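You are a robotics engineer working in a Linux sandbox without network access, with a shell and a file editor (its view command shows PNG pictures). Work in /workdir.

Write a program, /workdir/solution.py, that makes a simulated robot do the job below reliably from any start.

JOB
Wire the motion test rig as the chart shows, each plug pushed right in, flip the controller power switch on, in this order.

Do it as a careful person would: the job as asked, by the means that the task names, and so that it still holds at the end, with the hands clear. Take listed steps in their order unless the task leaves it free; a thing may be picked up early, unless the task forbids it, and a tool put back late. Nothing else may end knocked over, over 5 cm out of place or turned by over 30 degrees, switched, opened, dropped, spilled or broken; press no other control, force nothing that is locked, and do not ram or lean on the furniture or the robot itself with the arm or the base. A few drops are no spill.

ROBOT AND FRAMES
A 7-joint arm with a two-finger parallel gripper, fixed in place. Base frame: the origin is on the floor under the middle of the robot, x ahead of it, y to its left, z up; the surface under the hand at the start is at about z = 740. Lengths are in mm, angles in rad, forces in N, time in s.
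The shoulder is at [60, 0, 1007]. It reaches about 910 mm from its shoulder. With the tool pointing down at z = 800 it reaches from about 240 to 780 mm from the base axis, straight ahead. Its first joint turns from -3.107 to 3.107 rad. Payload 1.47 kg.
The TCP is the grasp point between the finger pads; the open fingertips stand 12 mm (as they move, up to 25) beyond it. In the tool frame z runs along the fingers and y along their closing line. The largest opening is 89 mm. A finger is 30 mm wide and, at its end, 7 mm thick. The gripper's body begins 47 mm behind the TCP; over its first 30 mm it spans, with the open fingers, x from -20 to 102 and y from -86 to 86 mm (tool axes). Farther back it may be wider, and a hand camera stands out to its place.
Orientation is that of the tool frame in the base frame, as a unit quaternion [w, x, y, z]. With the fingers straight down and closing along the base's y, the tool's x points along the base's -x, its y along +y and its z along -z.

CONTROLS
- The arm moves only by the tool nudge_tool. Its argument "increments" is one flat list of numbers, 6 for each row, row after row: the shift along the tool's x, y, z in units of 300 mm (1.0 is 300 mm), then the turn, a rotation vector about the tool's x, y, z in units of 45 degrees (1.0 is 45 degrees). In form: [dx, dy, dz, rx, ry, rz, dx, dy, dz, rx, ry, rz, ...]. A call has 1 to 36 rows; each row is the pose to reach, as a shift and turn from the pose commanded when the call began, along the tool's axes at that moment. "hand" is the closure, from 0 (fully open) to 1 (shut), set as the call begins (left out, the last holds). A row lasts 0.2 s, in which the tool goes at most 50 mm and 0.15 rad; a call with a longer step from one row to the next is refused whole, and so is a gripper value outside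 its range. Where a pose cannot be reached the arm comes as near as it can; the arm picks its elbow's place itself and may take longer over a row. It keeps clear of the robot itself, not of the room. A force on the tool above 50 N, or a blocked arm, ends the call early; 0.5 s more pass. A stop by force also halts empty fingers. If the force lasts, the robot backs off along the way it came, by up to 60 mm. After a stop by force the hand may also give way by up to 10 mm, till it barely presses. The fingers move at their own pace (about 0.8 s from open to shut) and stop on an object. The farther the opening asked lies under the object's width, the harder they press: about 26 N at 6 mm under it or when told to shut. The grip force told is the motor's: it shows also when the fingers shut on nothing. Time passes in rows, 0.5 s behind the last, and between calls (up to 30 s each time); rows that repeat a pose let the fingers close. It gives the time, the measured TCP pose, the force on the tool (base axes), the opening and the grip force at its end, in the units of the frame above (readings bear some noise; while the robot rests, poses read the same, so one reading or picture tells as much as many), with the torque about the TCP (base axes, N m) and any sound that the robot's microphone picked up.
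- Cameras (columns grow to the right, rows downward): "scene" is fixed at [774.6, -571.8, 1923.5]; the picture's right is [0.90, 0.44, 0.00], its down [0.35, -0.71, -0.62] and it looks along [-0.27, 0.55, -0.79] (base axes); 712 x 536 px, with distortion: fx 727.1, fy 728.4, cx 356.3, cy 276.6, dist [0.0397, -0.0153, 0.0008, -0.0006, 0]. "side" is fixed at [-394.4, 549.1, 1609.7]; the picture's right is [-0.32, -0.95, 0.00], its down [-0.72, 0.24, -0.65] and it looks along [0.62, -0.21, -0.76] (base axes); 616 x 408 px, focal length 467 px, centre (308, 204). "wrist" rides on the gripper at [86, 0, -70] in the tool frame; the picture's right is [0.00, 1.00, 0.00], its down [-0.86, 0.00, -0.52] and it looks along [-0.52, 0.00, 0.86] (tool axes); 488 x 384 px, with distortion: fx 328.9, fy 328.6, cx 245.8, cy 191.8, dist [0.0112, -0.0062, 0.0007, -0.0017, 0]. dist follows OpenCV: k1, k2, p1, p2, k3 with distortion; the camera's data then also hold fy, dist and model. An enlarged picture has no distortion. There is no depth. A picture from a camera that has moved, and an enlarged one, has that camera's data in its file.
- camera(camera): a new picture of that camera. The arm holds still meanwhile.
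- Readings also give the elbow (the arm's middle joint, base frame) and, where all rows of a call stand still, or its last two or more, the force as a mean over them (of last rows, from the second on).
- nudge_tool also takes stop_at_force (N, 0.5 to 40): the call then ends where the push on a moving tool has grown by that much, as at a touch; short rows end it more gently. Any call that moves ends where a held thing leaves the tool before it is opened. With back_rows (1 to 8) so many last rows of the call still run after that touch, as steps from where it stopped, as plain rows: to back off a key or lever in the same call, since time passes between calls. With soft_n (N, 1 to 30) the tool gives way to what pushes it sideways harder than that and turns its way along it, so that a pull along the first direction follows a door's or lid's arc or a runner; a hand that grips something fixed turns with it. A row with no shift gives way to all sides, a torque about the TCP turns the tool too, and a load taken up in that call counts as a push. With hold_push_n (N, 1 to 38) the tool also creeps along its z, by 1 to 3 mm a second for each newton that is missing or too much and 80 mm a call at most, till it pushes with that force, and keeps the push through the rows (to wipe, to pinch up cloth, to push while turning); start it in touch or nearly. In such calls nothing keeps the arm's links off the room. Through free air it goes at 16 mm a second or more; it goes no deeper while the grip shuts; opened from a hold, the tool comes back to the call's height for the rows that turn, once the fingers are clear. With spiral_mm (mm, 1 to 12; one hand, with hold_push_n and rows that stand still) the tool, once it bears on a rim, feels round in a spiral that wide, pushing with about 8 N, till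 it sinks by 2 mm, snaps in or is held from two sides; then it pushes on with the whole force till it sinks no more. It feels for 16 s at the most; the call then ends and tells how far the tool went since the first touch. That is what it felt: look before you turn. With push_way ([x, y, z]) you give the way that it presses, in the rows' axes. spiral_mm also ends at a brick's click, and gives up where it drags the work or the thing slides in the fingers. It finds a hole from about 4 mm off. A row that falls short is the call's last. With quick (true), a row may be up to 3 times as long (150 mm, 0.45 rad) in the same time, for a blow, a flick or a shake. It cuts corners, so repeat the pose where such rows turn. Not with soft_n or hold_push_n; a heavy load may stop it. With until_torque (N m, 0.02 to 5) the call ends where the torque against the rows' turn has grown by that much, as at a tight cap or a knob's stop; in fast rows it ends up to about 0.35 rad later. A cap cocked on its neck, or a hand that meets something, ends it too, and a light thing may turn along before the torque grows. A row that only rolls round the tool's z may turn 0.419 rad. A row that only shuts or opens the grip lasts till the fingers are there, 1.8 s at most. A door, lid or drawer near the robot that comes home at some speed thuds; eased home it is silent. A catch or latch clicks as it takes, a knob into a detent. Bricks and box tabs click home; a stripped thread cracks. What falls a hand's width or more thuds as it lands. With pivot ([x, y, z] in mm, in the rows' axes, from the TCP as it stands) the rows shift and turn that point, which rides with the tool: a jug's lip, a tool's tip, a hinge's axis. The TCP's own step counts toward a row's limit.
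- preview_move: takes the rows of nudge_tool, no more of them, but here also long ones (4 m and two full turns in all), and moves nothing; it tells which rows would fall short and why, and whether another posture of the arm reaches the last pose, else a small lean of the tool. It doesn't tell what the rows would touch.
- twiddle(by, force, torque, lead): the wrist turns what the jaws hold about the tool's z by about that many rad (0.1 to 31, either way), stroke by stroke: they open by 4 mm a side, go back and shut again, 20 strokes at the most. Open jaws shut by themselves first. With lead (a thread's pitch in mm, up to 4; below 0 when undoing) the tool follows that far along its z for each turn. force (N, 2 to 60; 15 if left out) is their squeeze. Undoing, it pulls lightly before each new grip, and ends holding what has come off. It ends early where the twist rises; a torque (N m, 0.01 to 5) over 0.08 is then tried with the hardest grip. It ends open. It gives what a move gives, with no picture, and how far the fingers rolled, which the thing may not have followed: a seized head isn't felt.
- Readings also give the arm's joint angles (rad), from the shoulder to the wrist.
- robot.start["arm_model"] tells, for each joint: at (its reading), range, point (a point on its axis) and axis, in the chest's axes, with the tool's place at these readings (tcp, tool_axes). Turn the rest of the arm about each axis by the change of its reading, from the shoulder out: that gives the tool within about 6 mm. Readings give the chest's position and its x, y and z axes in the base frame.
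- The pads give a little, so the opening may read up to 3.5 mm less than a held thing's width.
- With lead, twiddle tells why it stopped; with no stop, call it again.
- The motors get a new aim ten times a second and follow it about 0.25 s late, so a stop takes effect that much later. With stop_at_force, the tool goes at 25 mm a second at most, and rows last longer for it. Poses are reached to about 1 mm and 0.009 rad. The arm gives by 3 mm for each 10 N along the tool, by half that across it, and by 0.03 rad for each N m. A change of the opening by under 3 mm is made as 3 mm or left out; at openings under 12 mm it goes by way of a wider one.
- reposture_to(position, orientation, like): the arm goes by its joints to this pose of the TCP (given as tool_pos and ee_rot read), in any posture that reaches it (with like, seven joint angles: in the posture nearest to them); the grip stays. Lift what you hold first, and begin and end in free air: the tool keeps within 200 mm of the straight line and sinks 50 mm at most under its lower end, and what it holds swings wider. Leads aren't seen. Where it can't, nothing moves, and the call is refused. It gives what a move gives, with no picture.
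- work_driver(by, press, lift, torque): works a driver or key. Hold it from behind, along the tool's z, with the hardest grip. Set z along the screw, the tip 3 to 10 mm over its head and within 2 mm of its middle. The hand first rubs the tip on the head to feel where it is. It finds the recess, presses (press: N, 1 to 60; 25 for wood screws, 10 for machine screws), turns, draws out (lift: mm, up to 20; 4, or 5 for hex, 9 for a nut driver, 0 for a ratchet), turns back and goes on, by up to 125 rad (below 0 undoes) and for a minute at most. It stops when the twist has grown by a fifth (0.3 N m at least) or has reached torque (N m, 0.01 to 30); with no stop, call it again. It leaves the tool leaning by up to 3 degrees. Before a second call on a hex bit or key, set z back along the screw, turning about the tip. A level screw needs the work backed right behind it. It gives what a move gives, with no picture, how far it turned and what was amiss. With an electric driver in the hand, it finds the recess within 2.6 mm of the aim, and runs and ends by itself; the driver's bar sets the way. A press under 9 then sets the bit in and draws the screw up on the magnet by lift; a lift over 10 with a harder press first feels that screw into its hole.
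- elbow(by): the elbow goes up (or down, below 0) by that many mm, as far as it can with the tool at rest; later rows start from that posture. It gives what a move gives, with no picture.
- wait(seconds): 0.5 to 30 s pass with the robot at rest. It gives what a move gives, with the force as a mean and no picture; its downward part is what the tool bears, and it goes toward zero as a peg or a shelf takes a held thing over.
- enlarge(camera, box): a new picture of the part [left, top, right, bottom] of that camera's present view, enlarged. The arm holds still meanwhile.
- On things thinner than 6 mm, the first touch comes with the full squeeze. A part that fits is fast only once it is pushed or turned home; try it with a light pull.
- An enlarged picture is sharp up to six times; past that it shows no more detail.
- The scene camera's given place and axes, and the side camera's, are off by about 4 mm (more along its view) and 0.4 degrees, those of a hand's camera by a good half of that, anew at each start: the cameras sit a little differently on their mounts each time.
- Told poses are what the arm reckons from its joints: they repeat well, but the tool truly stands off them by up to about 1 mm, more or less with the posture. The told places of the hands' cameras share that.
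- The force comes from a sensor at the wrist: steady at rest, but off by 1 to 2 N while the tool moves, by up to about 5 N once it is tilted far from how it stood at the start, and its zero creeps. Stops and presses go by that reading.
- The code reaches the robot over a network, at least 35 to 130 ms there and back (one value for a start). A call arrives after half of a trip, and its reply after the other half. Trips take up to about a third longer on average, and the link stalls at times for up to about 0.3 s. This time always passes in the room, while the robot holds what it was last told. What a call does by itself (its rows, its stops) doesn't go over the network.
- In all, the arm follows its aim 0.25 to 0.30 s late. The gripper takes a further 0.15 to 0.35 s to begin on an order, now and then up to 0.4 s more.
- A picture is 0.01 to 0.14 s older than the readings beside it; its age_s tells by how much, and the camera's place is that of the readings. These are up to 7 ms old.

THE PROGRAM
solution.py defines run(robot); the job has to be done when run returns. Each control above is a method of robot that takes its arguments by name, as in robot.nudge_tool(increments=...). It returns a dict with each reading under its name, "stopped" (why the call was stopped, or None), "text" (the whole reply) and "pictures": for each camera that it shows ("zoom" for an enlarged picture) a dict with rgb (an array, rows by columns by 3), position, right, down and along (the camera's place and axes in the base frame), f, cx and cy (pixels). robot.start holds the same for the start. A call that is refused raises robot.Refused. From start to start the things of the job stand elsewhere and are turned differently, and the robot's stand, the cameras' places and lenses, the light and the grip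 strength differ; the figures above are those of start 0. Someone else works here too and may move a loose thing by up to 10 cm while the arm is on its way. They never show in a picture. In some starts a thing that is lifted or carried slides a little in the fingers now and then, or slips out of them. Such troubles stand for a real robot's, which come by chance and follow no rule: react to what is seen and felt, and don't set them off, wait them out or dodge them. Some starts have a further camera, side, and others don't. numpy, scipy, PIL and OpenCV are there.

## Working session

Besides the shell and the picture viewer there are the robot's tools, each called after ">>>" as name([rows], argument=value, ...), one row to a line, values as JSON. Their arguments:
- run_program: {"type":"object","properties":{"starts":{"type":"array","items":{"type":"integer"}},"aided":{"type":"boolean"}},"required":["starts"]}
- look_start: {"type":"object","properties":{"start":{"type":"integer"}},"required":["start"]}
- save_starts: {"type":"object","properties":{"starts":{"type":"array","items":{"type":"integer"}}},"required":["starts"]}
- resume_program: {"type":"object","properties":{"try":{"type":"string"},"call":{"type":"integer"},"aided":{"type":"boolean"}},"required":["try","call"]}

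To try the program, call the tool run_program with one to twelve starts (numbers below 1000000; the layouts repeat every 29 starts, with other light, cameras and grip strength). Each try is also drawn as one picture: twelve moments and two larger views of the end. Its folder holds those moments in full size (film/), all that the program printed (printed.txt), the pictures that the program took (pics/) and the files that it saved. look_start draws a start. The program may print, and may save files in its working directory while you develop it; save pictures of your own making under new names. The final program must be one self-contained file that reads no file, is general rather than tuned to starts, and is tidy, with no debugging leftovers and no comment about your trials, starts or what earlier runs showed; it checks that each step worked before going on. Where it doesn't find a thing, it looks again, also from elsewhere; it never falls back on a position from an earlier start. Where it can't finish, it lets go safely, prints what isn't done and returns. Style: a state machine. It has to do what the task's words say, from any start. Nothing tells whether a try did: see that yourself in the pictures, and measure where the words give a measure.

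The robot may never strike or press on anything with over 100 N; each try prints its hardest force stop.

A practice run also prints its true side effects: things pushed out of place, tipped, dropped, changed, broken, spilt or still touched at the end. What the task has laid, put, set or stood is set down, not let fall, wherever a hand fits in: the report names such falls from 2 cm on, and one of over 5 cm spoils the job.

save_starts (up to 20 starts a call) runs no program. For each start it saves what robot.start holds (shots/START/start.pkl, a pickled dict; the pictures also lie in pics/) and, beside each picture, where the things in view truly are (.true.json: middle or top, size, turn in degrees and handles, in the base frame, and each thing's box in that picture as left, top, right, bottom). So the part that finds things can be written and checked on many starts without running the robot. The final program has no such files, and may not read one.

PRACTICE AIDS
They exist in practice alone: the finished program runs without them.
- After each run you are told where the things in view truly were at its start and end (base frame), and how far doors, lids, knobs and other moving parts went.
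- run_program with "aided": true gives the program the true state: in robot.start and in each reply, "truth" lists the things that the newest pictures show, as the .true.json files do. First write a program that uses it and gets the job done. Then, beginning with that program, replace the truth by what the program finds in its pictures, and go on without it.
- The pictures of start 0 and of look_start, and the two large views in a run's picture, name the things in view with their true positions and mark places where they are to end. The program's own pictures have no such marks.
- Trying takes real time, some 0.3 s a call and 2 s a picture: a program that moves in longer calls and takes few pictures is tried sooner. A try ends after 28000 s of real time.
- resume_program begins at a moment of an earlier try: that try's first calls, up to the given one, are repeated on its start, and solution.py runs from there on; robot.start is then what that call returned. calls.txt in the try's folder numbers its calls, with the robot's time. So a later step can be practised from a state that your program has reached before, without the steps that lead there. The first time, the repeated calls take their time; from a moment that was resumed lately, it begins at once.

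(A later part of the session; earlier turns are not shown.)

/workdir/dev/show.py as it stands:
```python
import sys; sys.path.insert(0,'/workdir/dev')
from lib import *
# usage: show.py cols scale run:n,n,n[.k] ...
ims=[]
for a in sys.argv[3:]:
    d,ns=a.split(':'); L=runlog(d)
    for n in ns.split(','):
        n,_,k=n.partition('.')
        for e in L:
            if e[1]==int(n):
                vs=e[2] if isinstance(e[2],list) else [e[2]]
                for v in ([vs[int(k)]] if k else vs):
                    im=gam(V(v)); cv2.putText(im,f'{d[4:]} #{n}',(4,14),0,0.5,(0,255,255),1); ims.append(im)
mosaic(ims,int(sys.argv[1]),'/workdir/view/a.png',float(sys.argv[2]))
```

>>> run_program(starts=[232,247,251,239,243,294,263,245,240,237,259,252])

```text
start 232: the program ran to its end; ended at 843 s after 411 calls; force stops 0; side effects: none; picture: runs/053_start232/film.png
truly, at the start (base frame, mm): red lead middle [228.0, 438.0, 743.0]; red plug middle [83.0, 552.0, 747.0], turned 52.0 degrees; red plug middle [374.0, 323.0, 747.0], turned -128.0 degrees; green lead middle [88.0, 407.0, 743.0]; green plug middle [-26.0, 553.0, 747.0], turned 38.0 degrees; green plug middle [202.0, 261.0, 747.0], turned -142.0 degrees; blue lead middle [204.0, 584.0, 743.0]; blue plug middle [102.0, 736.0, 747.0], turned 34.0 degrees; blue plug middle [305.0, 431.0, 747.0], turned -146.0 degrees; white lead middle [520.0, 54.0, 743.0]; white plug middle [389.0, 185.0, 747.0], turned 46.0 degrees; white plug middle [656.0, -72.0, 747.0], turned -134.0 degrees; yellow lead middle [454.0, 227.0, 743.0]; yellow plug middle [365.0, 389.0, 747.0], turned 29.0 degrees; yellow plug middle [544.0, 64.0, 747.0], turned -151.0 degrees; controller power switch middle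 [483.0, 370.0, 818.0], turned to -0.0 degrees (shut 0.0, open 50.0)
truly, at the end (base frame, mm): red lead middle [215.0, 462.0, 759.0]; red plug middle [217.0, 588.0, 778.0], turned -45.0 degrees; red plug middle [340.0, 465.0, 778.0], turned -45.0 degrees; green lead middle [255.0, 416.0, 759.0]; green plug middle [279.0, 525.0, 778.0], turned -46.0 degrees; green plug middle [371.0, 433.0, 778.0], turned -45.0 degrees; blue lead middle [392.0, 282.0, 758.0]; blue plug middle [401.0, 401.0, 778.0], turned -45.0 degrees; blue plug middle [520.0, 282.0, 778.0], turned -45.0 degrees; white lead middle [443.0, 239.0, 760.0]; white plug middle [434.0, 372.0, 778.0], turned -45.0 degrees; white plug middle [574.0, 231.0, 778.0], turned -45.0 degrees; yellow lead middle [489.0, 202.0, 758.0]; yellow plug middle [465.0, 341.0, 778.0], turned -45.0 degrees; yellow plug middle [624.0, 182.0, 778.0], turned -45.0 degrees; controller power switch middle [491.0, 378.0, 818.0], turned to 50.0 degrees (shut 0.0, open 50.0)
truly, parts that move: controller power switch turns from 0 (shut) to 50 (open) degrees: -0 at the start, -0 to 50 on the way, 50 at the end
the controller is switched on
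842 {'survey': 12, 'insert': 10, 'lay_aside': 1} {'controller FAN': 0.25}

start 247: the program ran to its end; ended at 722 s after 379 calls; force stops 0; side effects: none; picture: runs/053_start247/film.png
truly, at the start (base frame, mm): red lead middle [71.0, 512.0, 744.0]; red plug middle [-16.0, 676.0, 747.0], turned 32.0 degrees; red plug middle [177.0, 361.0, 747.0], turned -148.0 degrees; green lead middle [59.0, 491.0, 743.0]; green plug middle [-94.0, 595.0, 747.0], turned 56.0 degrees; green plug middle [212.0, 387.0, 747.0], turned -124.0 degrees; blue lead middle [184.0, 512.0, 743.0]; blue plug middle [33.0, 616.0, 747.0], turned 55.0 degrees; blue plug middle [334.0, 408.0, 747.0], turned -125.0 degrees; white lead middle [537.0, 174.0, 743.0]; white plug middle [399.0, 297.0, 747.0], turned 49.0 degrees; white plug middle [676.0, 51.0, 747.0], turned -131.0 degrees; yellow lead middle [430.0, 210.0, 743.0]; yellow plug middle [308.0, 349.0, 747.0], turned 41.0 degrees; yellow plug middle [553.0, 70.0, 747.0], turned -139.0 degrees; controller power switch middle [448.0, 405.0, 818.0], turned to -0.0 degrees (shut 0.0, open 50.0)
truly, at the end (base frame, mm): red lead middle [177.0, 499.0, 759.0]; red plug middle [182.0, 623.0, 778.0], turned -44.0 degrees; red plug middle [304.0, 500.0, 778.0], turned -45.0 degrees; green lead middle [220.0, 451.0, 758.0]; green plug middle [244.0, 561.0, 778.0], turned -45.0 degrees; green plug middle [336.0, 469.0, 778.0], turned -45.0 degrees; blue lead middle [361.0, 314.0, 760.0]; blue plug middle [366.0, 436.0, 778.0], turned -45.0 degrees; blue plug middle [484.0, 318.0, 778.0], turned -45.0 degrees; white lead middle [425.0, 273.0, 762.0]; white plug middle [398.0, 407.0, 778.0], turned -45.0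 degrees; white plug middle [539.0, 266.0, 778.0], turned -45.0 degrees; yellow lead middle [451.0, 239.0, 757.0]; yellow plug middle [429.0, 376.0, 778.0], turned -45.0 degrees; yellow plug middle [588.0, 217.0, 778.0], turned -45.0 degrees; controller power switch middle [456.0, 414.0, 818.0], turned to 50.0 degrees (shut 0.0, open 50.0)
truly, parts that move: controller power switch turns from 0 (shut) to 50 (open) degrees: -0 at the start, -0 to 50 on the way, 50 at the end
the controller is switched on
722 {'survey': 11, 'insert': 10} {}

start 251: the program ran to its end; ended at 2042 s after 856 calls; force stops 0; side effects: none; picture: runs/053_start251/film.png
truly, at the start (base frame, mm): red lead middle [56.0, 438.0, 743.0]; red plug middle [-74.0, 570.0, 747.0], turned 45.0 degrees; red plug middle [186.0, 307.0, 747.0], turned -135.0 degrees; green lead middle [233.0, 477.0, 744.0]; green plug middle [131.0, 631.0, 747.0], turned 34.0 degrees; green plug middle [335.0, 323.0, 747.0], turned -146.0 degrees; blue lead middle [152.0, 544.0, 744.0]; blue plug middle [2.0, 650.0, 747.0], turned 55.0 degrees; blue plug middle [301.0, 438.0, 747.0], turned -126.0 degrees; white lead middle [397.0, 119.0, 743.0]; white plug middle [260.0, 243.0, 747.0], turned 48.0 degrees; white plug middle [534.0, -6.0, 747.0], turned -132.0 degrees; yellow lead middle [517.0, 213.0, 743.0]; yellow plug middle [378.0, 335.0, 747.0], turned 49.0 degrees; yellow plug middle [657.0, 91.0, 747.0], turned -131.0 degrees; controller power switch middle [483.0, 370.0, 818.0], turned to -0.0 degrees (shut 0.0, open 50.0)
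truly, at the end (base frame, mm): red lead middle [215.0, 461.0, 761.0]; red plug middle [217.0, 587.0, 778.0], turned -44.0 degrees; red plug middle [340.0, 465.0, 778.0], turned -45.0 degrees; green lead middle [263.0, 408.0, 762.0]; green plug middle [279.0, 525.0, 778.0], turned 135.0 degrees; green plug middle [371.0, 433.0, 778.0], turned 135.0 degrees; blue lead middle [384.0, 207.0, 750.0]; blue plug middle [329.0, 279.0, 747.0], turned -39.0 degrees; blue plug middle [520.0, 282.0, 778.0], turned -44.0 degrees; white lead middle [443.0, 238.0, 763.0]; white plug middle [434.0, 371.0, 778.0], turned -45.0 degrees; white plug middle [574.0, 231.0, 778.0], turned -45.0 degrees; yellow lead middle [488.0, 202.0, 758.0]; yellow plug middle [465.0, 340.0, 778.0], turned -45.0 degrees; yellow plug middle [624.0, 181.0, 778.0], turned -45.0 degrees; controller power switch middle [483.0, 370.0, 818.0], turned to -0.0 degrees (shut 0.0, open 50.0)
truly, parts that move: controller power switch turns from 0 (shut) to 50 (open) degrees: -0 at the start, -0 to -0 on the way, -0 at the end
not done: blue plug into controller FAN
not done: power switch
2042 {'survey': 22, 'insert': 41, 'lay_aside': 9} {'controller FAN': 10.0, 'controller Y': 0.25}

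start 239: the program ran to its end; ended at 736 s after 384 calls; force stops 0; side effects: none; picture: runs/053_start239/film.png
truly, at the start (base frame, mm): red lead middle [280.0, 406.0, 743.0]; red plug middle [140.0, 518.0, 747.0], turned 61.0 degrees; red plug middle [409.0, 280.0, 747.0], turned -130.0 degrees; green lead middle [209.0, 435.0, 743.0]; green plug middle [93.0, 577.0, 747.0], turned 40.0 degrees; green plug middle [326.0, 292.0, 747.0], turned -139.0 degrees; blue lead middle [311.0, 543.0, 743.0]; blue plug middle [196.0, 686.0, 747.0], turned 39.0 degrees; blue plug middle [426.0, 400.0, 747.0], turned -141.0 degrees; white lead middle [605.0, 86.0, 743.0]; white plug middle [472.0, 215.0, 747.0], turned 46.0 degrees; white plug middle [738.0, -44.0, 747.0], turned -134.0 degrees; yellow lead middle [639.0, 214.0, 743.0]; yellow plug middle [490.0, 323.0, 747.0], turned 54.0 degrees; yellow plug middle [789.0, 104.0, 747.0], turned -126.0 degrees; controller power switch middle [589.0, 405.0, 818.0], turned to -0.0 degrees (shut 0.0, open 50.0)
truly, at the end (base frame, mm): red lead middle [320.0, 497.0, 758.0]; red plug middle [323.0, 623.0, 778.0], turned -45.0 degrees; red plug middle [446.0, 500.0, 778.0], turned -45.0 degrees; green lead middle [361.0, 451.0, 759.0]; green plug middle [385.0, 561.0, 778.0], turned -45.0 degrees; green plug middle [477.0, 469.0, 778.0], turned -45.0 degrees; blue lead middle [503.0, 315.0, 758.0]; blue plug middle [507.0, 436.0, 778.0], turned -45.0 degrees; blue plug middle [626.0, 318.0, 778.0], turned -45.0 degrees; white lead middle [549.0, 274.0, 760.0]; white plug middle [540.0, 407.0, 778.0], turned -45.0 degrees; white plug middle [680.0, 266.0, 778.0], turned -45.0 degrees;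 yellow lead middle [594.0, 237.0, 758.0]; yellow plug middle [571.0, 376.0, 778.0], turned -45.0 degrees; yellow plug middle [730.0, 217.0, 778.0], turned -45.0 degrees; controller power switch middle [597.0, 414.0, 818.0], turned to 50.0 degrees (shut 0.0, open 50.0)
truly, parts that move: controller power switch turns from 0 (shut) to 50 (open) degrees: -0 at the start, -0 to 50 on the way, 50 at the end
the controller is switched on
736 {'survey': 11, 'insert': 10} {}

start 243: the program ran to its end; ended at 777 s after 415 calls; force stops 0; side effects: none; picture: runs/053_start243/film.png
truly, at the start (base frame, mm): red lead middle [398.0, 295.0, 743.0]; red plug middle [368.0, 477.0, 747.0], turned 9.0 degrees; red plug middle [429.0, 112.0, 747.0], turned -170.0 degrees; green lead middle [440.0, 360.0, 743.0]; green plug middle [446.0, 545.0, 747.0], turned -2.0 degrees; green plug middle [434.0, 175.0, 747.0], turned 178.0 degrees; blue lead middle [543.0, 263.0, 743.0]; blue plug middle [535.0, 446.0, 747.0], turned 3.0 degrees; blue plug middle [552.0, 80.0, 747.0], turned -177.0 degrees; white lead middle [484.0, -45.0, 744.0]; white plug middle [482.0, 141.0, 747.0], turned 3.0 degrees; white plug middle [504.0, -229.0, 747.0], turned -177.0 degrees; yellow lead middle [471.0, -147.0, 743.0]; yellow plug middle [498.0, 36.0, 747.0], turned -8.0 degrees; yellow plug middle [444.0, -331.0, 747.0], turned 172.0 degrees; controller power switch middle [603.0, 70.0, 818.0], turned to -0.0 degrees (shut 0.0, open 50.0)
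truly, at the end (base frame, mm): red lead middle [477.0, 324.0, 761.0]; red plug middle [569.0, 412.0, 777.0], turned -90.0 degrees; red plug middle [569.0, 238.0, 778.0], turned -90.0 degrees; green lead middle [474.0, 263.0, 758.0]; green plug middle [569.0, 324.0, 778.0], turned -90.0 degrees; green plug middle [569.0, 194.0, 778.0], turned -90.0 degrees; blue lead middle [480.0, 72.0, 757.0]; blue plug middle [567.0, 150.0, 778.0], turned -90.0 degrees; blue plug middle [567.0, -18.0, 778.0], turned -90.0 degrees; white lead middle [481.0, 6.0, 760.0]; white plug middle [569.0, 106.0, 778.0], turned -90.0 degrees; white plug middle [569.0, -93.0, 778.0], turned -90.0 degrees; yellow lead middle [490.0, -54.0, 758.0]; yellow plug middle [569.0, 62.0, 778.0], turned -90.0 degrees; yellow plug middle [569.0, -163.0, 778.0], turned -90.0 degrees; controller power switch middle [615.0, 70.0, 818.0], turned to 50.0 degrees (shut 0.0, open 50.0)
truly, parts that move: controller power switch turns from 0 (shut) to 50 (open) degrees: -0 at the start, -0 to 50 on the way, 50 at the end
the controller is switched on
777 {'survey': 12, 'insert': 10, 'lay_aside': 1} {'controller STOP': 0.25}

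start 294: the program ran to its end; ended at 1469 s after 755 calls; force stops 0; side effects: none; picture: runs/053_start294/film.png
truly, at the start (base frame, mm): red lead middle [36.0, 542.0, 746.0]; red plug middle [-101.0, 667.0, 747.0], turned 51.0 degrees; red plug middle [186.0, 434.0, 747.0], turned -129.0 degrees; green lead middle [106.0, 491.0, 747.0]; green plug middle [-52.0, 587.0, 747.0], turned 59.0 degrees; green plug middle [266.0, 397.0, 747.0], turned -121.0 degrees; blue lead middle [118.0, 408.0, 743.0]; blue plug middle [7.0, 555.0, 747.0], turned 37.0 degrees; blue plug middle [228.0, 262.0, 747.0], turned -143.0 degrees; white lead middle [530.0, 142.0, 744.0]; white plug middle [370.0, 233.0, 747.0], turned 68.0 degrees; white plug middle [672.0, 23.0, 747.0], turned -136.0 degrees; yellow lead middle [451.0, 260.0, 743.0]; yellow plug middle [352.0, 415.0, 747.0], turned 36.0 degrees; yellow plug middle [551.0, 104.0, 747.0], turned -141.0 degrees; controller power switch middle [448.0, 405.0, 818.0], turned to -0.0 degrees (shut 0.0, open 50.0)
truly, at the end (base frame, mm): red lead middle [107.0, 483.0, 754.0]; red plug middle [182.0, 622.0, 778.0], turned -43.0 degrees; red plug middle [178.0, 390.0, 750.0], turned -56.0 degrees; green lead middle [204.0, 470.0, 760.0]; green plug middle [244.0, 561.0, 778.0], turned -45.0 degrees; green plug middle [335.0, 469.0, 778.0], turned -46.0 degrees; blue lead middle [354.0, 320.0, 759.0]; blue plug middle [366.0, 437.0, 778.0], turned -45.0 degrees; blue plug middle [484.0, 318.0, 778.0], turned -45.0 degrees; white lead middle [408.0, 274.0, 759.0]; white plug middle [398.0, 407.0, 778.0], turned -45.0 degrees; white plug middle [539.0, 266.0, 778.0], turned -45.0 degrees;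 yellow lead middle [453.0, 238.0, 758.0]; yellow plug middle [429.0, 376.0, 778.0], turned -45.0 degrees; yellow plug middle [588.0, 217.0, 778.0], turned -45.0 degrees; controller power switch middle [448.0, 405.0, 818.0], turned to -0.0 degrees (shut 0.0, open 50.0)
truly, parts that move: controller power switch turns from 0 (shut) to 50 (open) degrees: -0 at the start, -0 to -0 on the way, -0 at the end
not done: red plug into controller X
not done: power switch
1468 {'survey': 26, 'insert': 9, 'lay_aside': 9, 'tug': 3, 'turn_over': 1} {'controller FAN': 0.25, 'controller X': 10.25, 'Y motor': 2.25}

start 263: the program ran to its end; ended at 790 s after 412 calls; force stops 0; side effects: none; picture: runs/053_start263/film.png
truly, at the start (base frame, mm): red lead middle [255.0, 421.0, 743.0]; red plug middle [91.0, 507.0, 747.0], turned 63.0 degrees; red plug middle [418.0, 334.0, 747.0], turned -118.0 degrees; green lead middle [165.0, 436.0, 743.0]; green plug middle [50.0, 581.0, 747.0], turned 38.0 degrees; green plug middle [280.0, 291.0, 747.0], turned -142.0 degrees; blue lead middle [319.0, 538.0, 743.0]; blue plug middle [211.0, 684.0, 747.0], turned 38.0 degrees; blue plug middle [437.0, 396.0, 747.0], turned -142.0 degrees; white lead middle [484.0, 309.0, 743.0]; white plug middle [342.0, 427.0, 747.0], turned 50.0 degrees; white plug middle [626.0, 191.0, 747.0], turned -131.0 degrees; yellow lead middle [564.0, 162.0, 743.0]; yellow plug middle [495.0, 331.0, 747.0], turned 17.0 degrees; yellow plug middle [648.0, -2.0, 747.0], turned -156.0 degrees; controller power switch middle [518.0, 405.0, 818.0], turned to -0.0 degrees (shut 0.0, open 50.0)
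truly, at the end (base frame, mm): red lead middle [270.0, 491.0, 756.0]; red plug middle [252.0, 623.0, 778.0], turned -44.0 degrees; red plug middle [375.0, 500.0, 778.0], turned -44.0 degrees; green lead middle [290.0, 451.0, 759.0]; green plug middle [314.0, 561.0, 778.0], turned -45.0 degrees; green plug middle [406.0, 469.0, 778.0], turned -45.0 degrees; blue lead middle [413.0, 374.0, 763.0]; blue plug middle [436.0, 437.0, 778.0], turned -47.0 degrees; blue plug middle [554.0, 318.0, 778.0], turned -48.0 degrees; white lead middle [483.0, 272.0, 757.0]; white plug middle [469.0, 407.0, 778.0], turned -45.0 degrees; white plug middle [610.0, 266.0, 778.0], turned -45.0 degrees; yellow lead middle [523.0, 237.0, 761.0]; yellow plug middle [500.0, 376.0, 778.0], turned -45.0 degrees; yellow plug middle [659.0, 217.0, 778.0], turned -45.0 degrees; controller power switch middle [527.0, 414.0, 818.0], turned to 50.0 degrees (shut 0.0, open 50.0)
truly, parts that move: controller power switch turns from 0 (shut) to 50 (open) degrees: -0 at the start, -0 to 50 on the way, 50 at the end
the controller is switched on
790 {'survey': 12, 'insert': 10, 'tug': 1} {'controller STOP': 0.5}

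start 245: the program ran to its end; ended at 954 s after 490 calls; force stops 0; side effects: none; picture: runs/053_start245/film.png
truly, at the start (base frame, mm): red lead middle [150.0, 417.0, 743.0]; red plug middle [13.0, 542.0, 747.0], turned 48.0 degrees; red plug middle [286.0, 292.0, 747.0], turned -133.0 degrees; green lead middle [254.0, 505.0, 744.0]; green plug middle [94.0, 598.0, 747.0], turned 60.0 degrees; green plug middle [415.0, 413.0, 747.0], turned -120.0 degrees; blue lead middle [252.0, 589.0, 743.0]; blue plug middle [338.0, 428.0, 748.0], turned -150.0 degrees; white lead middle [560.0, 215.0, 744.0]; white plug middle [431.0, 344.0, 747.0], turned 44.0 degrees; white plug middle [684.0, 80.0, 747.0], turned -139.0 degrees; yellow lead middle [609.0, 170.0, 744.0]; yellow plug middle [462.0, 282.0, 747.0], turned 50.0 degrees; yellow plug middle [761.0, 65.0, 747.0], turned -123.0 degrees; controller power switch middle [554.0, 370.0, 818.0], turned to -0.0 degrees (shut 0.0, open 50.0)
truly, at the end (base frame, mm): red lead middle [278.0, 469.0, 757.0]; red plug middle [287.0, 588.0, 778.0], turned -45.0 degrees; red plug middle [410.0, 465.0, 778.0], turned -45.0 degrees; green lead middle [326.0, 414.0, 760.0]; green plug middle [350.0, 525.0, 778.0], turned -45.0 degrees; green plug middle [442.0, 433.0, 778.0], turned -44.0 degrees; blue lead middle [464.0, 280.0, 761.0]; blue plug middle [472.0, 401.0, 778.0], turned -45.0 degrees; blue plug middle [590.0, 282.0, 778.0], turned -45.0 degrees; white lead middle [515.0, 240.0, 759.0]; white plug middle [504.0, 372.0, 778.0], turned -45.0 degrees; white plug middle [645.0, 231.0, 778.0], turned -45.0 degrees; yellow lead middle [565.0, 200.0, 763.0]; yellow plug middle [535.0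, 340.0, 778.0], turned -45.0 degrees; yellow plug middle [694.0, 181.0, 778.0], turned -45.0 degrees; controller power switch middle [562.0, 378.0, 818.0], turned to 50.0 degrees (shut 0.0, open 50.0)
truly, parts that move: controller power switch turns from 0 (shut) to 50 (open) degrees: -0 at the start, -0 to 50 on the way, 50 at the end
the controller is switched on
954 {'survey': 16, 'insert': 10, 'turn_over': 2, 'tug': 2} {'Y motor': 2.5, 'controller Y': 1, 'controller X': 0.5}

start 240: the program ran to its end; ended at 839 s after 433 calls; force stops 0; side effects: none; picture: runs/053_start240/film.png
truly, at the start (base frame, mm): red lead middle [97.0, 408.0, 743.0]; red plug middle [-53.0, 516.0, 747.0], turned 54.0 degrees; red plug middle [247.0, 300.0, 747.0], turned -126.0 degrees; green lead middle [107.0, 554.0, 743.0]; green plug middle [12.0, 713.0, 747.0], turned 31.0 degrees; green plug middle [201.0, 395.0, 747.0], turned -149.0 degrees; blue lead middle [230.0, 466.0, 744.0]; blue plug middle [69.0, 555.0, 747.0], turned 61.0 degrees; blue plug middle [390.0, 377.0, 747.0], turned -119.0 degrees; white lead middle [462.0, 96.0, 743.0]; white plug middle [318.0, 213.0, 747.0], turned 51.0 degrees; white plug middle [607.0, -20.0, 747.0], turned -129.0 degrees; yellow lead middle [364.0, 292.0, 743.0]; yellow plug middle [260.0, 445.0, 747.0], turned 34.0 degrees; yellow plug middle [469.0, 138.0, 747.0], turned -146.0 degrees; controller power switch middle [448.0, 405.0, 818.0], turned to -0.0 degrees (shut 0.0, open 50.0)
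truly, at the end (base frame, mm): red lead middle [178.0, 497.0, 761.0]; red plug middle [181.0, 623.0, 777.0], turned -45.0 degrees; red plug middle [305.0, 500.0, 778.0], turned -45.0 degrees; green lead middle [219.0, 451.0, 758.0]; green plug middle [244.0, 561.0, 778.0], turned -45.0 degrees; green plug middle [336.0, 469.0, 778.0], turned -45.0 degrees; blue lead middle [355.0, 320.0, 758.0]; blue plug middle [366.0, 436.0, 778.0], turned -45.0 degrees; blue plug middle [484.0, 317.0, 778.0], turned -44.0 degrees; white lead middle [418.0, 265.0, 766.0]; white plug middle [398.0, 407.0, 778.0], turned -45.0 degrees; white plug middle [539.0, 266.0, 778.0], turned -45.0 degrees; yellow lead middle [447.0, 245.0, 765.0]; yellow plug middle [429.0, 376.0, 778.0], turned -65.0 degrees; yellow plug middle [589.0, 217.0, 778.0], turned -30.0 degrees; controller power switch middle [456.0, 414.0, 818.0], turned to 50.0 degrees (shut 0.0, open 50.0)
truly, parts that move: controller power switch turns from 0 (shut) to 50 (open) degrees: -0 at the start, -0 to 50 on the way, 50 at the end
the controller is switched on
838 {'survey': 13, 'insert': 10, 'lay_aside': 2} {'controller FAN': 0.25, 'controller PROBE': 1.25}

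start 237: the program ran to its end; ended at 1387 s after 677 calls; force stops 0; side effects: none; picture: runs/053_start237/film.png
truly, at the start (base frame, mm): red lead middle [70.0, 583.0, 743.0]; red plug middle [-30.0, 739.0, 747.0], turned 33.0 degrees; red plug middle [170.0, 428.0, 747.0], turned -147.0 degrees; green lead middle [232.0, 594.0, 743.0]; green plug middle [123.0, 744.0, 747.0], turned 36.0 degrees; green plug middle [340.0, 444.0, 747.0], turned -144.0 degrees; blue lead middle [171.0, 629.0, 743.0]; blue plug middle [78.0, 788.0, 747.0], turned 33.0 degrees; blue plug middle [278.0, 480.0, 747.0], turned -147.0 degrees; white lead middle [390.0, 226.0, 743.0]; white plug middle [257.0, 355.0, 747.0], turned 46.0 degrees; white plug middle [523.0, 97.0, 747.0], turned -134.0 degrees; yellow lead middle [513.0, 225.0, 743.0]; yellow plug middle [354.0, 320.0, 747.0], turned 59.0 degrees; yellow plug middle [673.0, 130.0, 747.0], turned -121.0 degrees; controller power switch middle [448.0, 476.0, 818.0], turned to -0.0 degrees (shut 0.0, open 50.0)
truly, at the end (base frame, mm): red lead middle [179.0, 568.0, 759.0]; red plug middle [181.0, 693.0, 778.0], turned -44.0 degrees; red plug middle [305.0, 571.0, 778.0], turned -45.0 degrees; green lead middle [261.0, 504.0, 759.0]; green plug middle [244.0, 631.0, 778.0], turned -43.0 degrees; green plug middle [336.0, 539.0, 778.0], turned -43.0 degrees; blue lead middle [360.0, 390.0, 762.0]; blue plug middle [366.0, 507.0, 778.0], turned -44.0 degrees; blue plug middle [484.0, 388.0, 778.0], turned -45.0 degrees; white lead middle [404.0, 348.0, 760.0]; white plug middle [398.0, 478.0, 778.0], turned -45.0 degrees; white plug middle [539.0, 337.0, 778.0], turned -45.0 degrees;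 yellow lead middle [453.0, 308.0, 758.0]; yellow plug middle [429.0, 446.0, 778.0], turned -45.0 degrees; yellow plug middle [588.0, 287.0, 778.0], turned -45.0 degrees; controller power switch middle [456.0, 484.0, 818.0], turned to 50.0 degrees (shut 0.0, open 50.0)
truly, parts that move: controller power switch turns from 0 (shut) to 50 (open) degrees: -0 at the start, -0 to 50 on the way, 50 at the end
the controller is switched on
1386 {'survey': 19, 'insert': 18, 'lay_aside': 4, 'tug': 2, 'let_go': 1} {'controller FAN': 5.75, 'Y motor': 1.25}

start 259: the program ran to its end; ended at 1070 s after 574 calls; force stops 0; side effects: none; picture: runs/053_start259/film.png
truly, at the start (base frame, mm): red lead middle [66.0, 559.0, 743.0]; red plug middle [-50.0, 703.0, 747.0], turned 39.0 degrees; red plug middle [181.0, 415.0, 747.0], turned -141.0 degrees; green lead middle [229.0, 609.0, 743.0]; green plug middle [127.0, 764.0, 747.0], turned 33.0 degrees; green plug middle [331.0, 455.0, 747.0], turned -147.0 degrees; blue lead middle [157.0, 547.0, 743.0]; blue plug middle [19.0, 668.0, 747.0], turned 49.0 degrees; blue plug middle [294.0, 427.0, 747.0], turned -131.0 degrees; white lead middle [463.0, 209.0, 743.0]; white plug middle [360.0, 363.0, 747.0], turned 34.0 degrees; white plug middle [566.0, 54.0, 747.0], turned -146.0 degrees; yellow lead middle [563.0, 304.0, 743.0]; yellow plug middle [417.0, 418.0, 747.0], turned 52.0 degrees; yellow plug middle [709.0, 190.0, 747.0], turned -128.0 degrees; controller power switch middle [483.0, 511.0, 818.0], turned to -0.0 degrees (shut 0.0, open 50.0)
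truly, at the end (base frame, mm): red lead middle [214.0, 603.0, 761.0]; red plug middle [217.0, 729.0, 778.0], turned -45.0 degrees; red plug middle [340.0, 606.0, 778.0], turned -45.0 degrees; green lead middle [254.0, 557.0, 758.0]; green plug middle [279.0, 667.0, 778.0], turned -45.0 degrees; green plug middle [371.0, 575.0, 778.0], turned -45.0 degrees; blue lead middle [441.0, 401.0, 768.0]; blue plug middle [401.0, 541.0, 778.0], turned -42.0 degrees; blue plug middle [520.0, 423.0, 778.0], turned -42.0 degrees; white lead middle [443.0, 381.0, 759.0]; white plug middle [434.0, 513.0, 778.0], turned -45.0 degrees; white plug middle [574.0, 372.0, 778.0], turned -45.0 degrees; yellow lead middle [539.0, 360.0, 776.0]; yellow plug middle [624.0, 323.0, 778.0], turned -45.0 degrees; yellow plug middle [465.0, 482.0, 778.0], turned -44.0 degrees; controller power switch middle [491.0, 520.0, 818.0], turned to 50.0 degrees (shut 0.0, open 50.0)
truly, parts that move: controller power switch turns from 0 (shut) to 50 (open) degrees: -0 at the start, -0 to 50 on the way, 50 at the end
the controller is switched on
1070 {'survey': 19, 'insert': 11, 'tug': 2, 'let_go': 4} {'controller PROBE': 0.5, 'bed probe': 4.5}

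start 252: the program ran to its end; ended at 1006 s after 522 calls; force stops 0; side effects: none; picture: runs/053_start252/film.png
truly, at the start (base frame, mm): red lead middle [183.0, 537.0, 744.0]; red plug middle [17.0, 619.0, 747.0], turned 65.0 degrees; red plug middle [344.0, 447.0, 747.0], turned -120.0 degrees; green lead middle [169.0, 565.0, 743.0]; green plug middle [56.0, 708.0, 747.0], turned 43.0 degrees; green plug middle [283.0, 422.0, 747.0], turned -134.0 degrees; blue lead middle [281.0, 629.0, 743.0]; blue plug middle [147.0, 754.0, 747.0], turned 47.0 degrees; blue plug middle [415.0, 504.0, 747.0], turned -133.0 degrees; white lead middle [594.0, 222.0, 743.0]; white plug middle [491.0, 376.0, 747.0], turned 34.0 degrees; white plug middle [696.0, 68.0, 747.0], turned -146.0 degrees; yellow lead middle [583.0, 253.0, 744.0]; yellow plug middle [438.0, 368.0, 747.0], turned 52.0 degrees; yellow plug middle [729.0, 138.0, 747.0], turned -128.0 degrees; controller power switch middle [518.0, 476.0, 818.0], turned to -0.0 degrees (shut 0.0, open 50.0)
truly, at the end (base frame, mm): red lead middle [250.0, 568.0, 758.0]; red plug middle [252.0, 693.0, 778.0], turned -45.0 degrees; red plug middle [375.0, 571.0, 777.0], turned -45.0 degrees; green lead middle [291.0, 521.0, 758.0]; green plug middle [314.0, 631.0, 778.0], turned -45.0 degrees; green plug middle [406.0, 539.0, 778.0], turned -45.0 degrees; blue lead middle [431.0, 386.0, 758.0]; blue plug middle [436.0, 507.0, 778.0], turned -45.0 degrees; blue plug middle [555.0, 388.0, 778.0], turned -45.0 degrees; white lead middle [477.0, 350.0, 759.0]; white plug middle [469.0, 478.0, 778.0], turned -45.0 degrees; white plug middle [610.0, 337.0, 778.0], turned -45.0 degrees;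 yellow lead middle [538.0, 310.0, 761.0]; yellow plug middle [500.0, 447.0, 778.0], turned -45.0 degrees; yellow plug middle [659.0, 287.0, 778.0], turned -45.0 degrees; controller power switch middle [527.0, 484.0, 818.0], turned to 50.0 degrees (shut 0.0, open 50.0)
truly, parts that move: controller power switch turns from 0 (shut) to 50 (open) degrees: -0 at the start, -0 to 50 on the way, 50 at the end
the controller is switched on
1005 {'survey': 15, 'insert': 14, 'lay_aside': 4} {'controller STOP': 1.75, 'Y motor': 1.25}
```

```bash
cd /workdir; dev/sum.sh $(ls runs | tail -12) | sed 's/ w1[345]\.[0-9]//g' | cut -c1-420
```

```text
== 053_start232
#23 PROBE 9.8>5.4 ok | bed probe g(o24,l6,c1.5) 13.5>8.1 ok | fan g(p0.12,r0.1,l1.7,c0.6) 12.4>8.4 S3.9! F[0.6,2.0]
#126 X motor 13.5>9.9 S8.8 ok | X 17.4>7.3! F[-0.4,-1.2]
#198 end stop 14.6>9.9 S8.7 ok | STOP 14.4>9.8 S8.7 ok | FAN g(o21,s-16,l6,c5.4) #280:lay_aside
#293 FAN 11.3>8.8 S7.8 ok | Y motor 15.7>7.4 ok | Y 14.3>9.8 S8.4 ok | 805s inspect 4.5 4.25 4.5 4.0 4.5 4.5 4.25 4.5 4.75 5.0
#399 817s flip_switch
#410 840s finish
== 053_start237
#23 bed probe 13.0>5.1 ok | PROBE 12.4>8.2 ok | fan g(o24,l6,c1.5) 13.0>8.8 S7.4 ok | Y 8.9>3.7! F[-0.1,0.9]
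#160 FAN 13.0>9.3 S8 12.6>9.1 S8 F[-0.4,-2.1] q0.58 dp-0.429 #194:lay_aside
#211 Y motor g(p0.12,r-0.28,l1.52,c1.4) w16.0 16.0>15.8 S12.4 dp0.235 #239:lay_aside
#256 end stop 11.2>7.4 ok | STOP g(o24,l6,c1.5) 14.2>9.1 S8.4 ok | Y motor 14.5>7.8 ok | X motor 11.1>6.6 ok | FAN g(o21,s-16,c3.9) #407:lay_aside
#427 X 14.7>9.1 S8.1 ok | FAN #465:tug ([90,-119],[48,-129],0,by,[-29,-69]) PT3.2
#487 FAN 13.3>9.6 S8.7 13.0>9.8 S8.8 12.7>9.6 S8.7 12.9>9.6 S8.5 #533:lay_aside
#547 FAN g(o24,l6,c2.3) 14.7>1.6 None
#577 FAN(0.94) #586:let_go
#599 FAN(0.89) #601:tug ([84,-75],[29,-168],0,by,[-71,-71]) PT3.6
#624 FAN 11.2>8.9 S7.6 ok | 1348s inspect 4.25 3.75 3.75 4.25 4.25 4.0 4.75 3.75 3.5 4.25
#665 1362s flip_switch
#676 1384s finish
== 053_start239
#23 bed probe 11.9>3.6 ok | PROBE 12.7>6.2 ok | fan 10.1>7.4 S6.9 ok | FAN 10.5>7.8 S7 ok | X 13.9>7 ok | X motor g(p0.12,o24,l6,c1.7) 11.3>7.9 ok | end stop 16.7>9.1 S3.4! F[-1.0,-0.8]
#270 STOP 8.2>2.7! F[-0.3,-0.2]
#301 Y motor 7.8>2.1! F[0.3,3.3]
#335 Y 13.6>3.9! F[-0.6,2.5]
#356 699s inspect 3.5 3.0 3.0 3.25 3.0 2.75 3.0 3.25 3.5 3.0
#372 711s flip_switch
#383 733s finish
== 053_start240
#23 fan g(p0.12,r0.2,l1.6,c1) 8.1>2.9 ok | FAN g(o21,s-16,l6,c5.4) #67:lay_aside
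#83 PROBE g(p0.34,r0.2,o22,l1.6,c1.8) #96:lay_aside
#111 FAN 10.6>7.1 S2.8! F[0.5,1.1]
#142 Y 10.1>6.3 ok | Y motor 9.4>6.5 ok | X 11.4>8.6 S3.1! F[0.4,-0.5]
#243 X motor 10.7>7.2 ok | bed probe g(o24,l6,c1.5) 10.3>3.2! F[-1.2,1.5]
#311 end stop q0.58 12.7>8.6 ok | PROBE 13.5>9.6 S8.3 ok | STOP 10.9>7.2 ok | 802s inspect 3.0 2.75 3.0 3.25 3.0 2.75 3.0 3.25 3.25 3.5
#422 814s flip_switch
#432 835s finish
== 053_start243
#25 fan g(p0.22,r0.28,l1.52,c1.6) 7.7>5.3 S1.3! F[1.0,3.9]
#61 FAN 12.2>7.2 S3.3! F[1.0,-0.0]
#96 end stop 13.7>7.4 ok | STOP g(o21,s-16,c3.9) #138:lay_aside
#154 STOP 13.0>8.6 ok | PROBE 14.1>9.3 S8.1 ok | bed probe 14.0>8 ok | Y 13.8>7 ok | Y motor 8.1>2.8! F[-0.2,4.7]
#323 X(0.83) g(o21,s11,l6,c2.4) 11.4>7.7 ok | X motor 9.1>3.7! F[0.6,2.3]
#387 739s inspect 3.5 3.25 3.25 4.0 3.5 3.75 3.75 3.75 3.5 3.75
#404 752s flip_switch
#414 774s finish
== 053_start245
#21 bed probe 10.0>5.1 ok | PROBE g(o24,l6,c1.5) 13.1>6.2 ok | end stop 11.3>6.3 ok | STOP g(o21,s11,c0.9) 12.4>7.7 ok | fan g(o24,l6,c1.5) 11.0>7.3 S6.4 ok | FAN g(o24,l6,c1.5) 9.7>7.6 S5.9 ok | Y motor #233:turn_over
#251 Y #262:turn_over
#280 X motor 13.0>7.4 ok | X(0.9) #317:tug ([135,-222],[234,-236],0,by,[0,130]) PT2.9
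#341 X 12.4>6.5 ok | Y 13.9>7.6 ok | Y motor
#415 Y motor #417:tug ([320,-118],[267,-166],0,by,[-71,-71]) PT3.5
#439 Y motor 10.9>7 ok | 916s inspect 1.75 1.75 1.5 2.0 1.5 1.5 1.75 2.0 2.0 2.25
#479 929s flip_switch
#489 951s finish
== 053_start247
#25 STOP q0.6 13.5>8.1 ok | end stop 15.6>8.3 ok | PROBE 7.9>2.6! F[1.3,0.4]
#122 bed probe 14.0>5.8 ok | fan 12.2>8.5 S7.3 ok | FAN g(o24,l6,c1.5) 10.6>8.3 S7 ok | X motor 12.8>9.2 S7.7 ok | X 14.0>5.6 ok | Y motor 8.7>5.1 ok | Y 11.8>6.7 ok | 685s inspect 2.75 3.0 3.25 2.5 3.5 3.25 1.75 4.0 2.25 4.5
#368 698s flip_switch
#378 719s finish
== 053_start251
#21 bed probe 9.3>4.9 ok | PROBE 13.3>3.4! F[-0.4,2.2]
#90 fan 11.2>5.7! S5 F[0.3,-0.6]
#126 FAN g(o24,l6,c1.5) 12.5>10.2 S9.2 13.2>9.9 S9 13.4>10.1 S9 12.2>9.3 S8.7 #175:lay_aside
#189 X motor 11.0>5.7! F[0.2,1.5]
#227 X 15.5>10.3 S8.7 ok | FAN 12.1>9.7 S9 12.6>10.1 S9.4 12.1>9.9 S9.1 13.0>9.8 S8.8 #308:lay_aside
#322 Y motor 14.2>9.4 S8.5 ok | Y g(o21,s-16,c3.9) #362:lay_aside
#375 Y 14.0>9.5 S7.9 ok | end stop 9.9>4.7! F[0.1,-1.2]
#440 STOP 17.0>6.9 ok | FAN g(o24,l6,c1.5) 12.2>10.1 S9.2 12.1>10.4 S9.1 13.7>10.2 S9.3 11.9>9.9 S8.7 #516:lay_aside
#529 FAN 12.2>10 S9.3 12.4>9.6 S9 12.0>9.8 S8.8 12.3>9.4 S8.6 #578:lay_aside
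#592 FAN 12.4>9.8 S8.7 11.9>9.6 S8.4 12.2>9.6 S8.8 12.6>9.9 S9.1 #638:lay_aside
#651 FAN 12.8>9.8 S9 12.5>9.7 S9 13.8>10.1 S8.9 12.6>9.8 S8.7 #699:lay_aside
#712 FAN 12.6>9.9 S8.4 11.4>9.4 S8.7 13.3>10 S8.7 13.9>10.2 S9.1 #759:lay_aside
#772 FAN 12.9>10.3 S9 13.5>10.2 S9.4 13.2>9.9 S8.6 13.2>9.9 S8.8 #818:lay_aside
#855 2038s finish
== 053_start252
#25 STOP short short short short short short short short short short short short short #64:lay_aside
#81 end stop 7.8>2.3 ok | bed probe 7.6>3 ok | PROBE g(o24,l6,c1.5) 10.5>5.3 ok | STOP g(o21,s-16,c3.9) #193:lay_aside
#207 fan g(p0.12,r0.2,o22,l1.6,c1.3) 9.4>6.2 S3.8 ok | FAN 10.3>5.9 S1.7! F[1.1,0.5]
#280 X motor 12.0>3.5 ok | X 10.9>6.4 ok | Y motor #357:lay_aside
#374 Y 11.2>6.9 ok | Y motor 9.8>5.4 ok | STOP g(o21,s-7,c3.1) #453:lay_aside
#469 STOP 12.1>6.8 ok | 966s inspect 2.0 1.75 1.75 1.5 1.0 1.0 1.5 1.75 1.5 1.5
#509 978s flip_switch
#521 1003s finish
== 053_start259
#23 Y 10.2>2.9 ok | Y motor 10.2>4.8 ok | STOP 12.4>8 ok | end stop 9.8>5.8 ok | bed probe 8.6>2.7! F[-0.6,2.4]
#188 X motor 16.1>7.1 short ok | X 13.4>8.1 S3.4! F[0.7,-0.9]
#259 FAN 9.8>3.7! F[0.0,0.5]
#293 fan 8.6>4.6 S2.7! F[0.2,0.8]
#327 PROBE(0.84) #329:tug ([-227,-42],[-230,-89],0,by,[38,-92]) PT2.4
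#349 PROBE 8.9>3.6! F[0.2,2.1]
#369 722s inspect None 2.75 2.75 3.0 3.25 3.25 3.0 3.5 3.0 3.25
#394 bed probe(0.7) #396:tug ([-62,-191],[-88,-172],72,by,[-92,-38]) PT2.9
#418 bed probe g(p0.12,o21,c0.7) #429:let_go
#443 bed probe(0.79) g(o24,l6,c2.8) #455:let_go
#469 bed probe g(o24,l6,c1.5) #482:let_go
#496 bed probe g(p0.12,o21,c1) #507:let_go
#523 bed probe g(o21,s11,l6,c2.4) 11.4>7.3 ok | 1033s inspect 1.5 3.0 3.75 3.5 3.5 4.5 3.5 4.0 3.5 3.5
#562 1045s flip_switch
#573 1067s finish
== 053_start263
#22 fan g(r0.2,l1.6,c0.8) 10.2>7.6 S6.8 ok | FAN 11.7>7.8 S7 ok | X 12.5>7.2 ok | X motor 11.2>6.8 ok | end stop q0.6 13.8>7.1 ok | bed probe 15.5>7.5 ok | PROBE g(o24,l6,c1.5) 11.1>7 ok | Y motor 12.6>5.6 ok | STOP(0.0) #302:tug ([158,-89],[7,-110],0,by,[-157,-65]) PT3.0
#327 Y 12.4>7.6 ok | STOP 10.4>6.1 ok | 752s inspect 1.5 1.25 1.5 1.5 1.75 1.75 1.5 2.0 1.75 2.25
#400 764s flip_switch
#411 787s finish
== 053_start294
#25 end stop 5.8>0.3! F[-1.0,4.1]
#62 PROBE g(r-0.2,l1.6,c0.8) 10.6>6.2 ok | STOP 12.0>7.9 ok | bed probe 11.9>7.5 ok | fan 10.0>5.6 S3.8! F[0.4,-0.2]
#199 FAN(0.91) g(o21,s-16,l6,c5.4) #210:lay_aside
#225 X motor(0.92) g(p0.12,o24,l6,c1.7) 10.6>7 ok | FAN(0.93) g(o24,l6,c1.5) 10.2>7.4 S3.4! F[-0.2,-1.6]
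#293 X #295:tug ([45,-66],[201,-56],40,by,[120,-50]) PT2.3
#323 X w20.5 #335:lay_aside
#349 X w20.1 #365:lay_aside
#380 X g(o24,l6,c1.5) #390:tug ([161,-131],[242,-172],0,by,[157,-65]) PT3.3
#414 X g(o24,l6,c1.5) #427:tug ([305,-210],[344,-241],0,by,[157,65]) PT3.3
#450 Y 14.6>7.1 ok | Y motor g(p0.12,o24,l6,c1.7) q0.58 dp-0.387 #499:lay_aside
#513 Y motor #525:turn_over
#545 Y motor 10.5>7.4 ok | X w20.5 #596:lay_aside
#611 X w20.5 #625:lay_aside
#640 X w20.5 #654:lay_aside
#669 X w20.5 #680:lay_aside
#696 X w20.1 #710:lay_aside
#754 1465s finish
```

```bash
cd /workdir; cat > dev/lg.sh <<'E'
#!/bin/bash
# lg.sh RUN FROM TO
awk -v a=$2 -v b=$3 '/^#[0-9]+ /{n=substr($1,2)+0} n>=a&&n<=b' /workdir/runs/$1/log.txt | grep -v "choose\|survey" | sed 's/stopped in row \([0-9]*\): the force on the tool changed by as much as was as[a-z]*/row \1/; s/np.float64//' | cut -c1-${W:-150}
E
chmod +x dev/lg.sh; dev/lg.sh 053_start294 323 336; dev/lg.sh 053_start294 580 597; dev/lg.sh 053_start252 25 64 | head -24; dev/lg.sh 053_start259 315 349; cd dev; python3 show.py 3 0.9 053_start294:326,335,583,596 053_start259:329,327.0
```

```text
#323 606s aim ('red', 'controller X', 1.26)
     table #325 r(161,-71,-89|1.02)
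#325 612s grip {'p': 0.0, 'r': 0.0, 'o': 26, 's': 5, 'l': (1.8), 'c': 0.0}
#331 624s lift 20.5
#332 626s carry 
#334 633s check_hold ([0.6, 0.4, 0.6], 20.5)
     held #335 [19.6, -0.0, 20.3] d [3.2, -0.1, -0.8] roll -0.62 pitch 0.0 d 0.021 q 0.72 w 20.5
#335 633s lay_aside 
#583 1134s aim ('red', 'controller X', 1.29)
     table #586 r(449,-178,-53|1.09)
#586 1141s grip {'p': 0.0, 'r': 0.0, 'o': 26, 's': 5, 'l': (1.8), 'c': 0.0}
#592 1154s lift 20.5
#593 1155s carry 
#595 1170s check_hold ([0.7, 0.4, 0.5], 20.5)
     held #596 [20.3, 0.0, 19.5] d [4.0, -0.3, -1.7] roll -0.64 pitch 0.0 d 0.023 q 0.71 w 20.5
#596 1170s lay_aside 
#25 36s aim ('white', 'controller STOP', 1.2)
     table #28 w(-53,-63,78|1.22) y(-21,-106,96|1.39)
#28 43s grip {'p': 0.0, 'r': -0.0, 'o': 21, 's': 5, 'l': (1.8), 'c': 0.3}
#36 58s lift 13.9
#37 60s carry 
#39 67s check_hold ([3.1, -1.0, -1.9], 13.9)
     held #40 [20.5, -0.0, 19.7] d [-1.1, 0.1, 0.5] roll 0.0 pitch 0.0 d -0.015 q 0.67 w 13.9
#40 67s insert 
     #41 SHORT : row 4 (row 4: joint 1 at its end (1 is at the shoulder); short by 4.0 mm and 0.0 rad)
     #42 SHORT : row 1 (row 1: joint 1 at its end (1 is at the shoulder); short by 14.0 mm and 0.017 rad)
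     #43 SHORT : row 1 (row 1: joint 1 at its end (1 is at the shoulder); short by 13.0 mm and 0.017 rad)
     #44 SHORT : row 1 (row 1: joint 1 at its end (1 is at the shoulder); short by 12.0 mm and 0.0 rad)
#44 73s back_off 
#46 76s check_hold ([3.0, -1.4, -1.6], 13.9)
     held #47 [19.3, 0.1, 20.2] d [-0.6, -0.5, 0.3] roll -0.0 pitch 0.0 d -0.004 q 0.67 w 13.9
#47 76s insert 
     #48 SHORT : row 4 (row 4: joint 1 at its end (1 is at the shoulder); short by 4.0 mm and 0.0 rad)
     #49 SHORT : row 1 (row 1: joint 1 at its end (1 is at the shoulder); short by 14.0 mm and 0.0 rad)
     #50 SHORT : row 1 (row 1: joint 1 at its end (1 is at the shoulder); short by 14.0 mm and 0.0 rad)
     #51 SHORT : row 1 (row 1: joint 1 at its end (1 is at the shoulder); short by 13.0 mm and 0.0 rad)
#51 81s back_off 
#53 84s check_hold ([3.0, -1.4, -1.6], 13.9)
     held #54 [18.8, -0.4, 20.5] d [0.0, 0.2, 0.2] roll 0.0 pitch 0.0 d -0.008 q 0.7 w 13.9
#54 84s insert 
     table #327 y(-226,-42,-9|0.84)
#327 619s aim ('yellow', 'controller PROBE', 0.84)
     table #329 
#329 625s tug 
     tugplan ([-227.0, -42.0], [-230.0, -89.0], 0, 'by', [38.0, -92.0])
     #334 STOP row 7  F [0.4, 0.3, 0.8] z 765.3 w 19.5
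     pinch True 2.4 off [0.2, -0.2, 2.3]
     #337   heard: pop F [0.7, 0.1, 0.2] z 772.8 w 2.4
     table #349 y(-219,-113,-8|1.34)
#349 671s aim ('yellow', 'controller PROBE', 1.34)
     table #351 y(-220,-115,-8|1.25)
```

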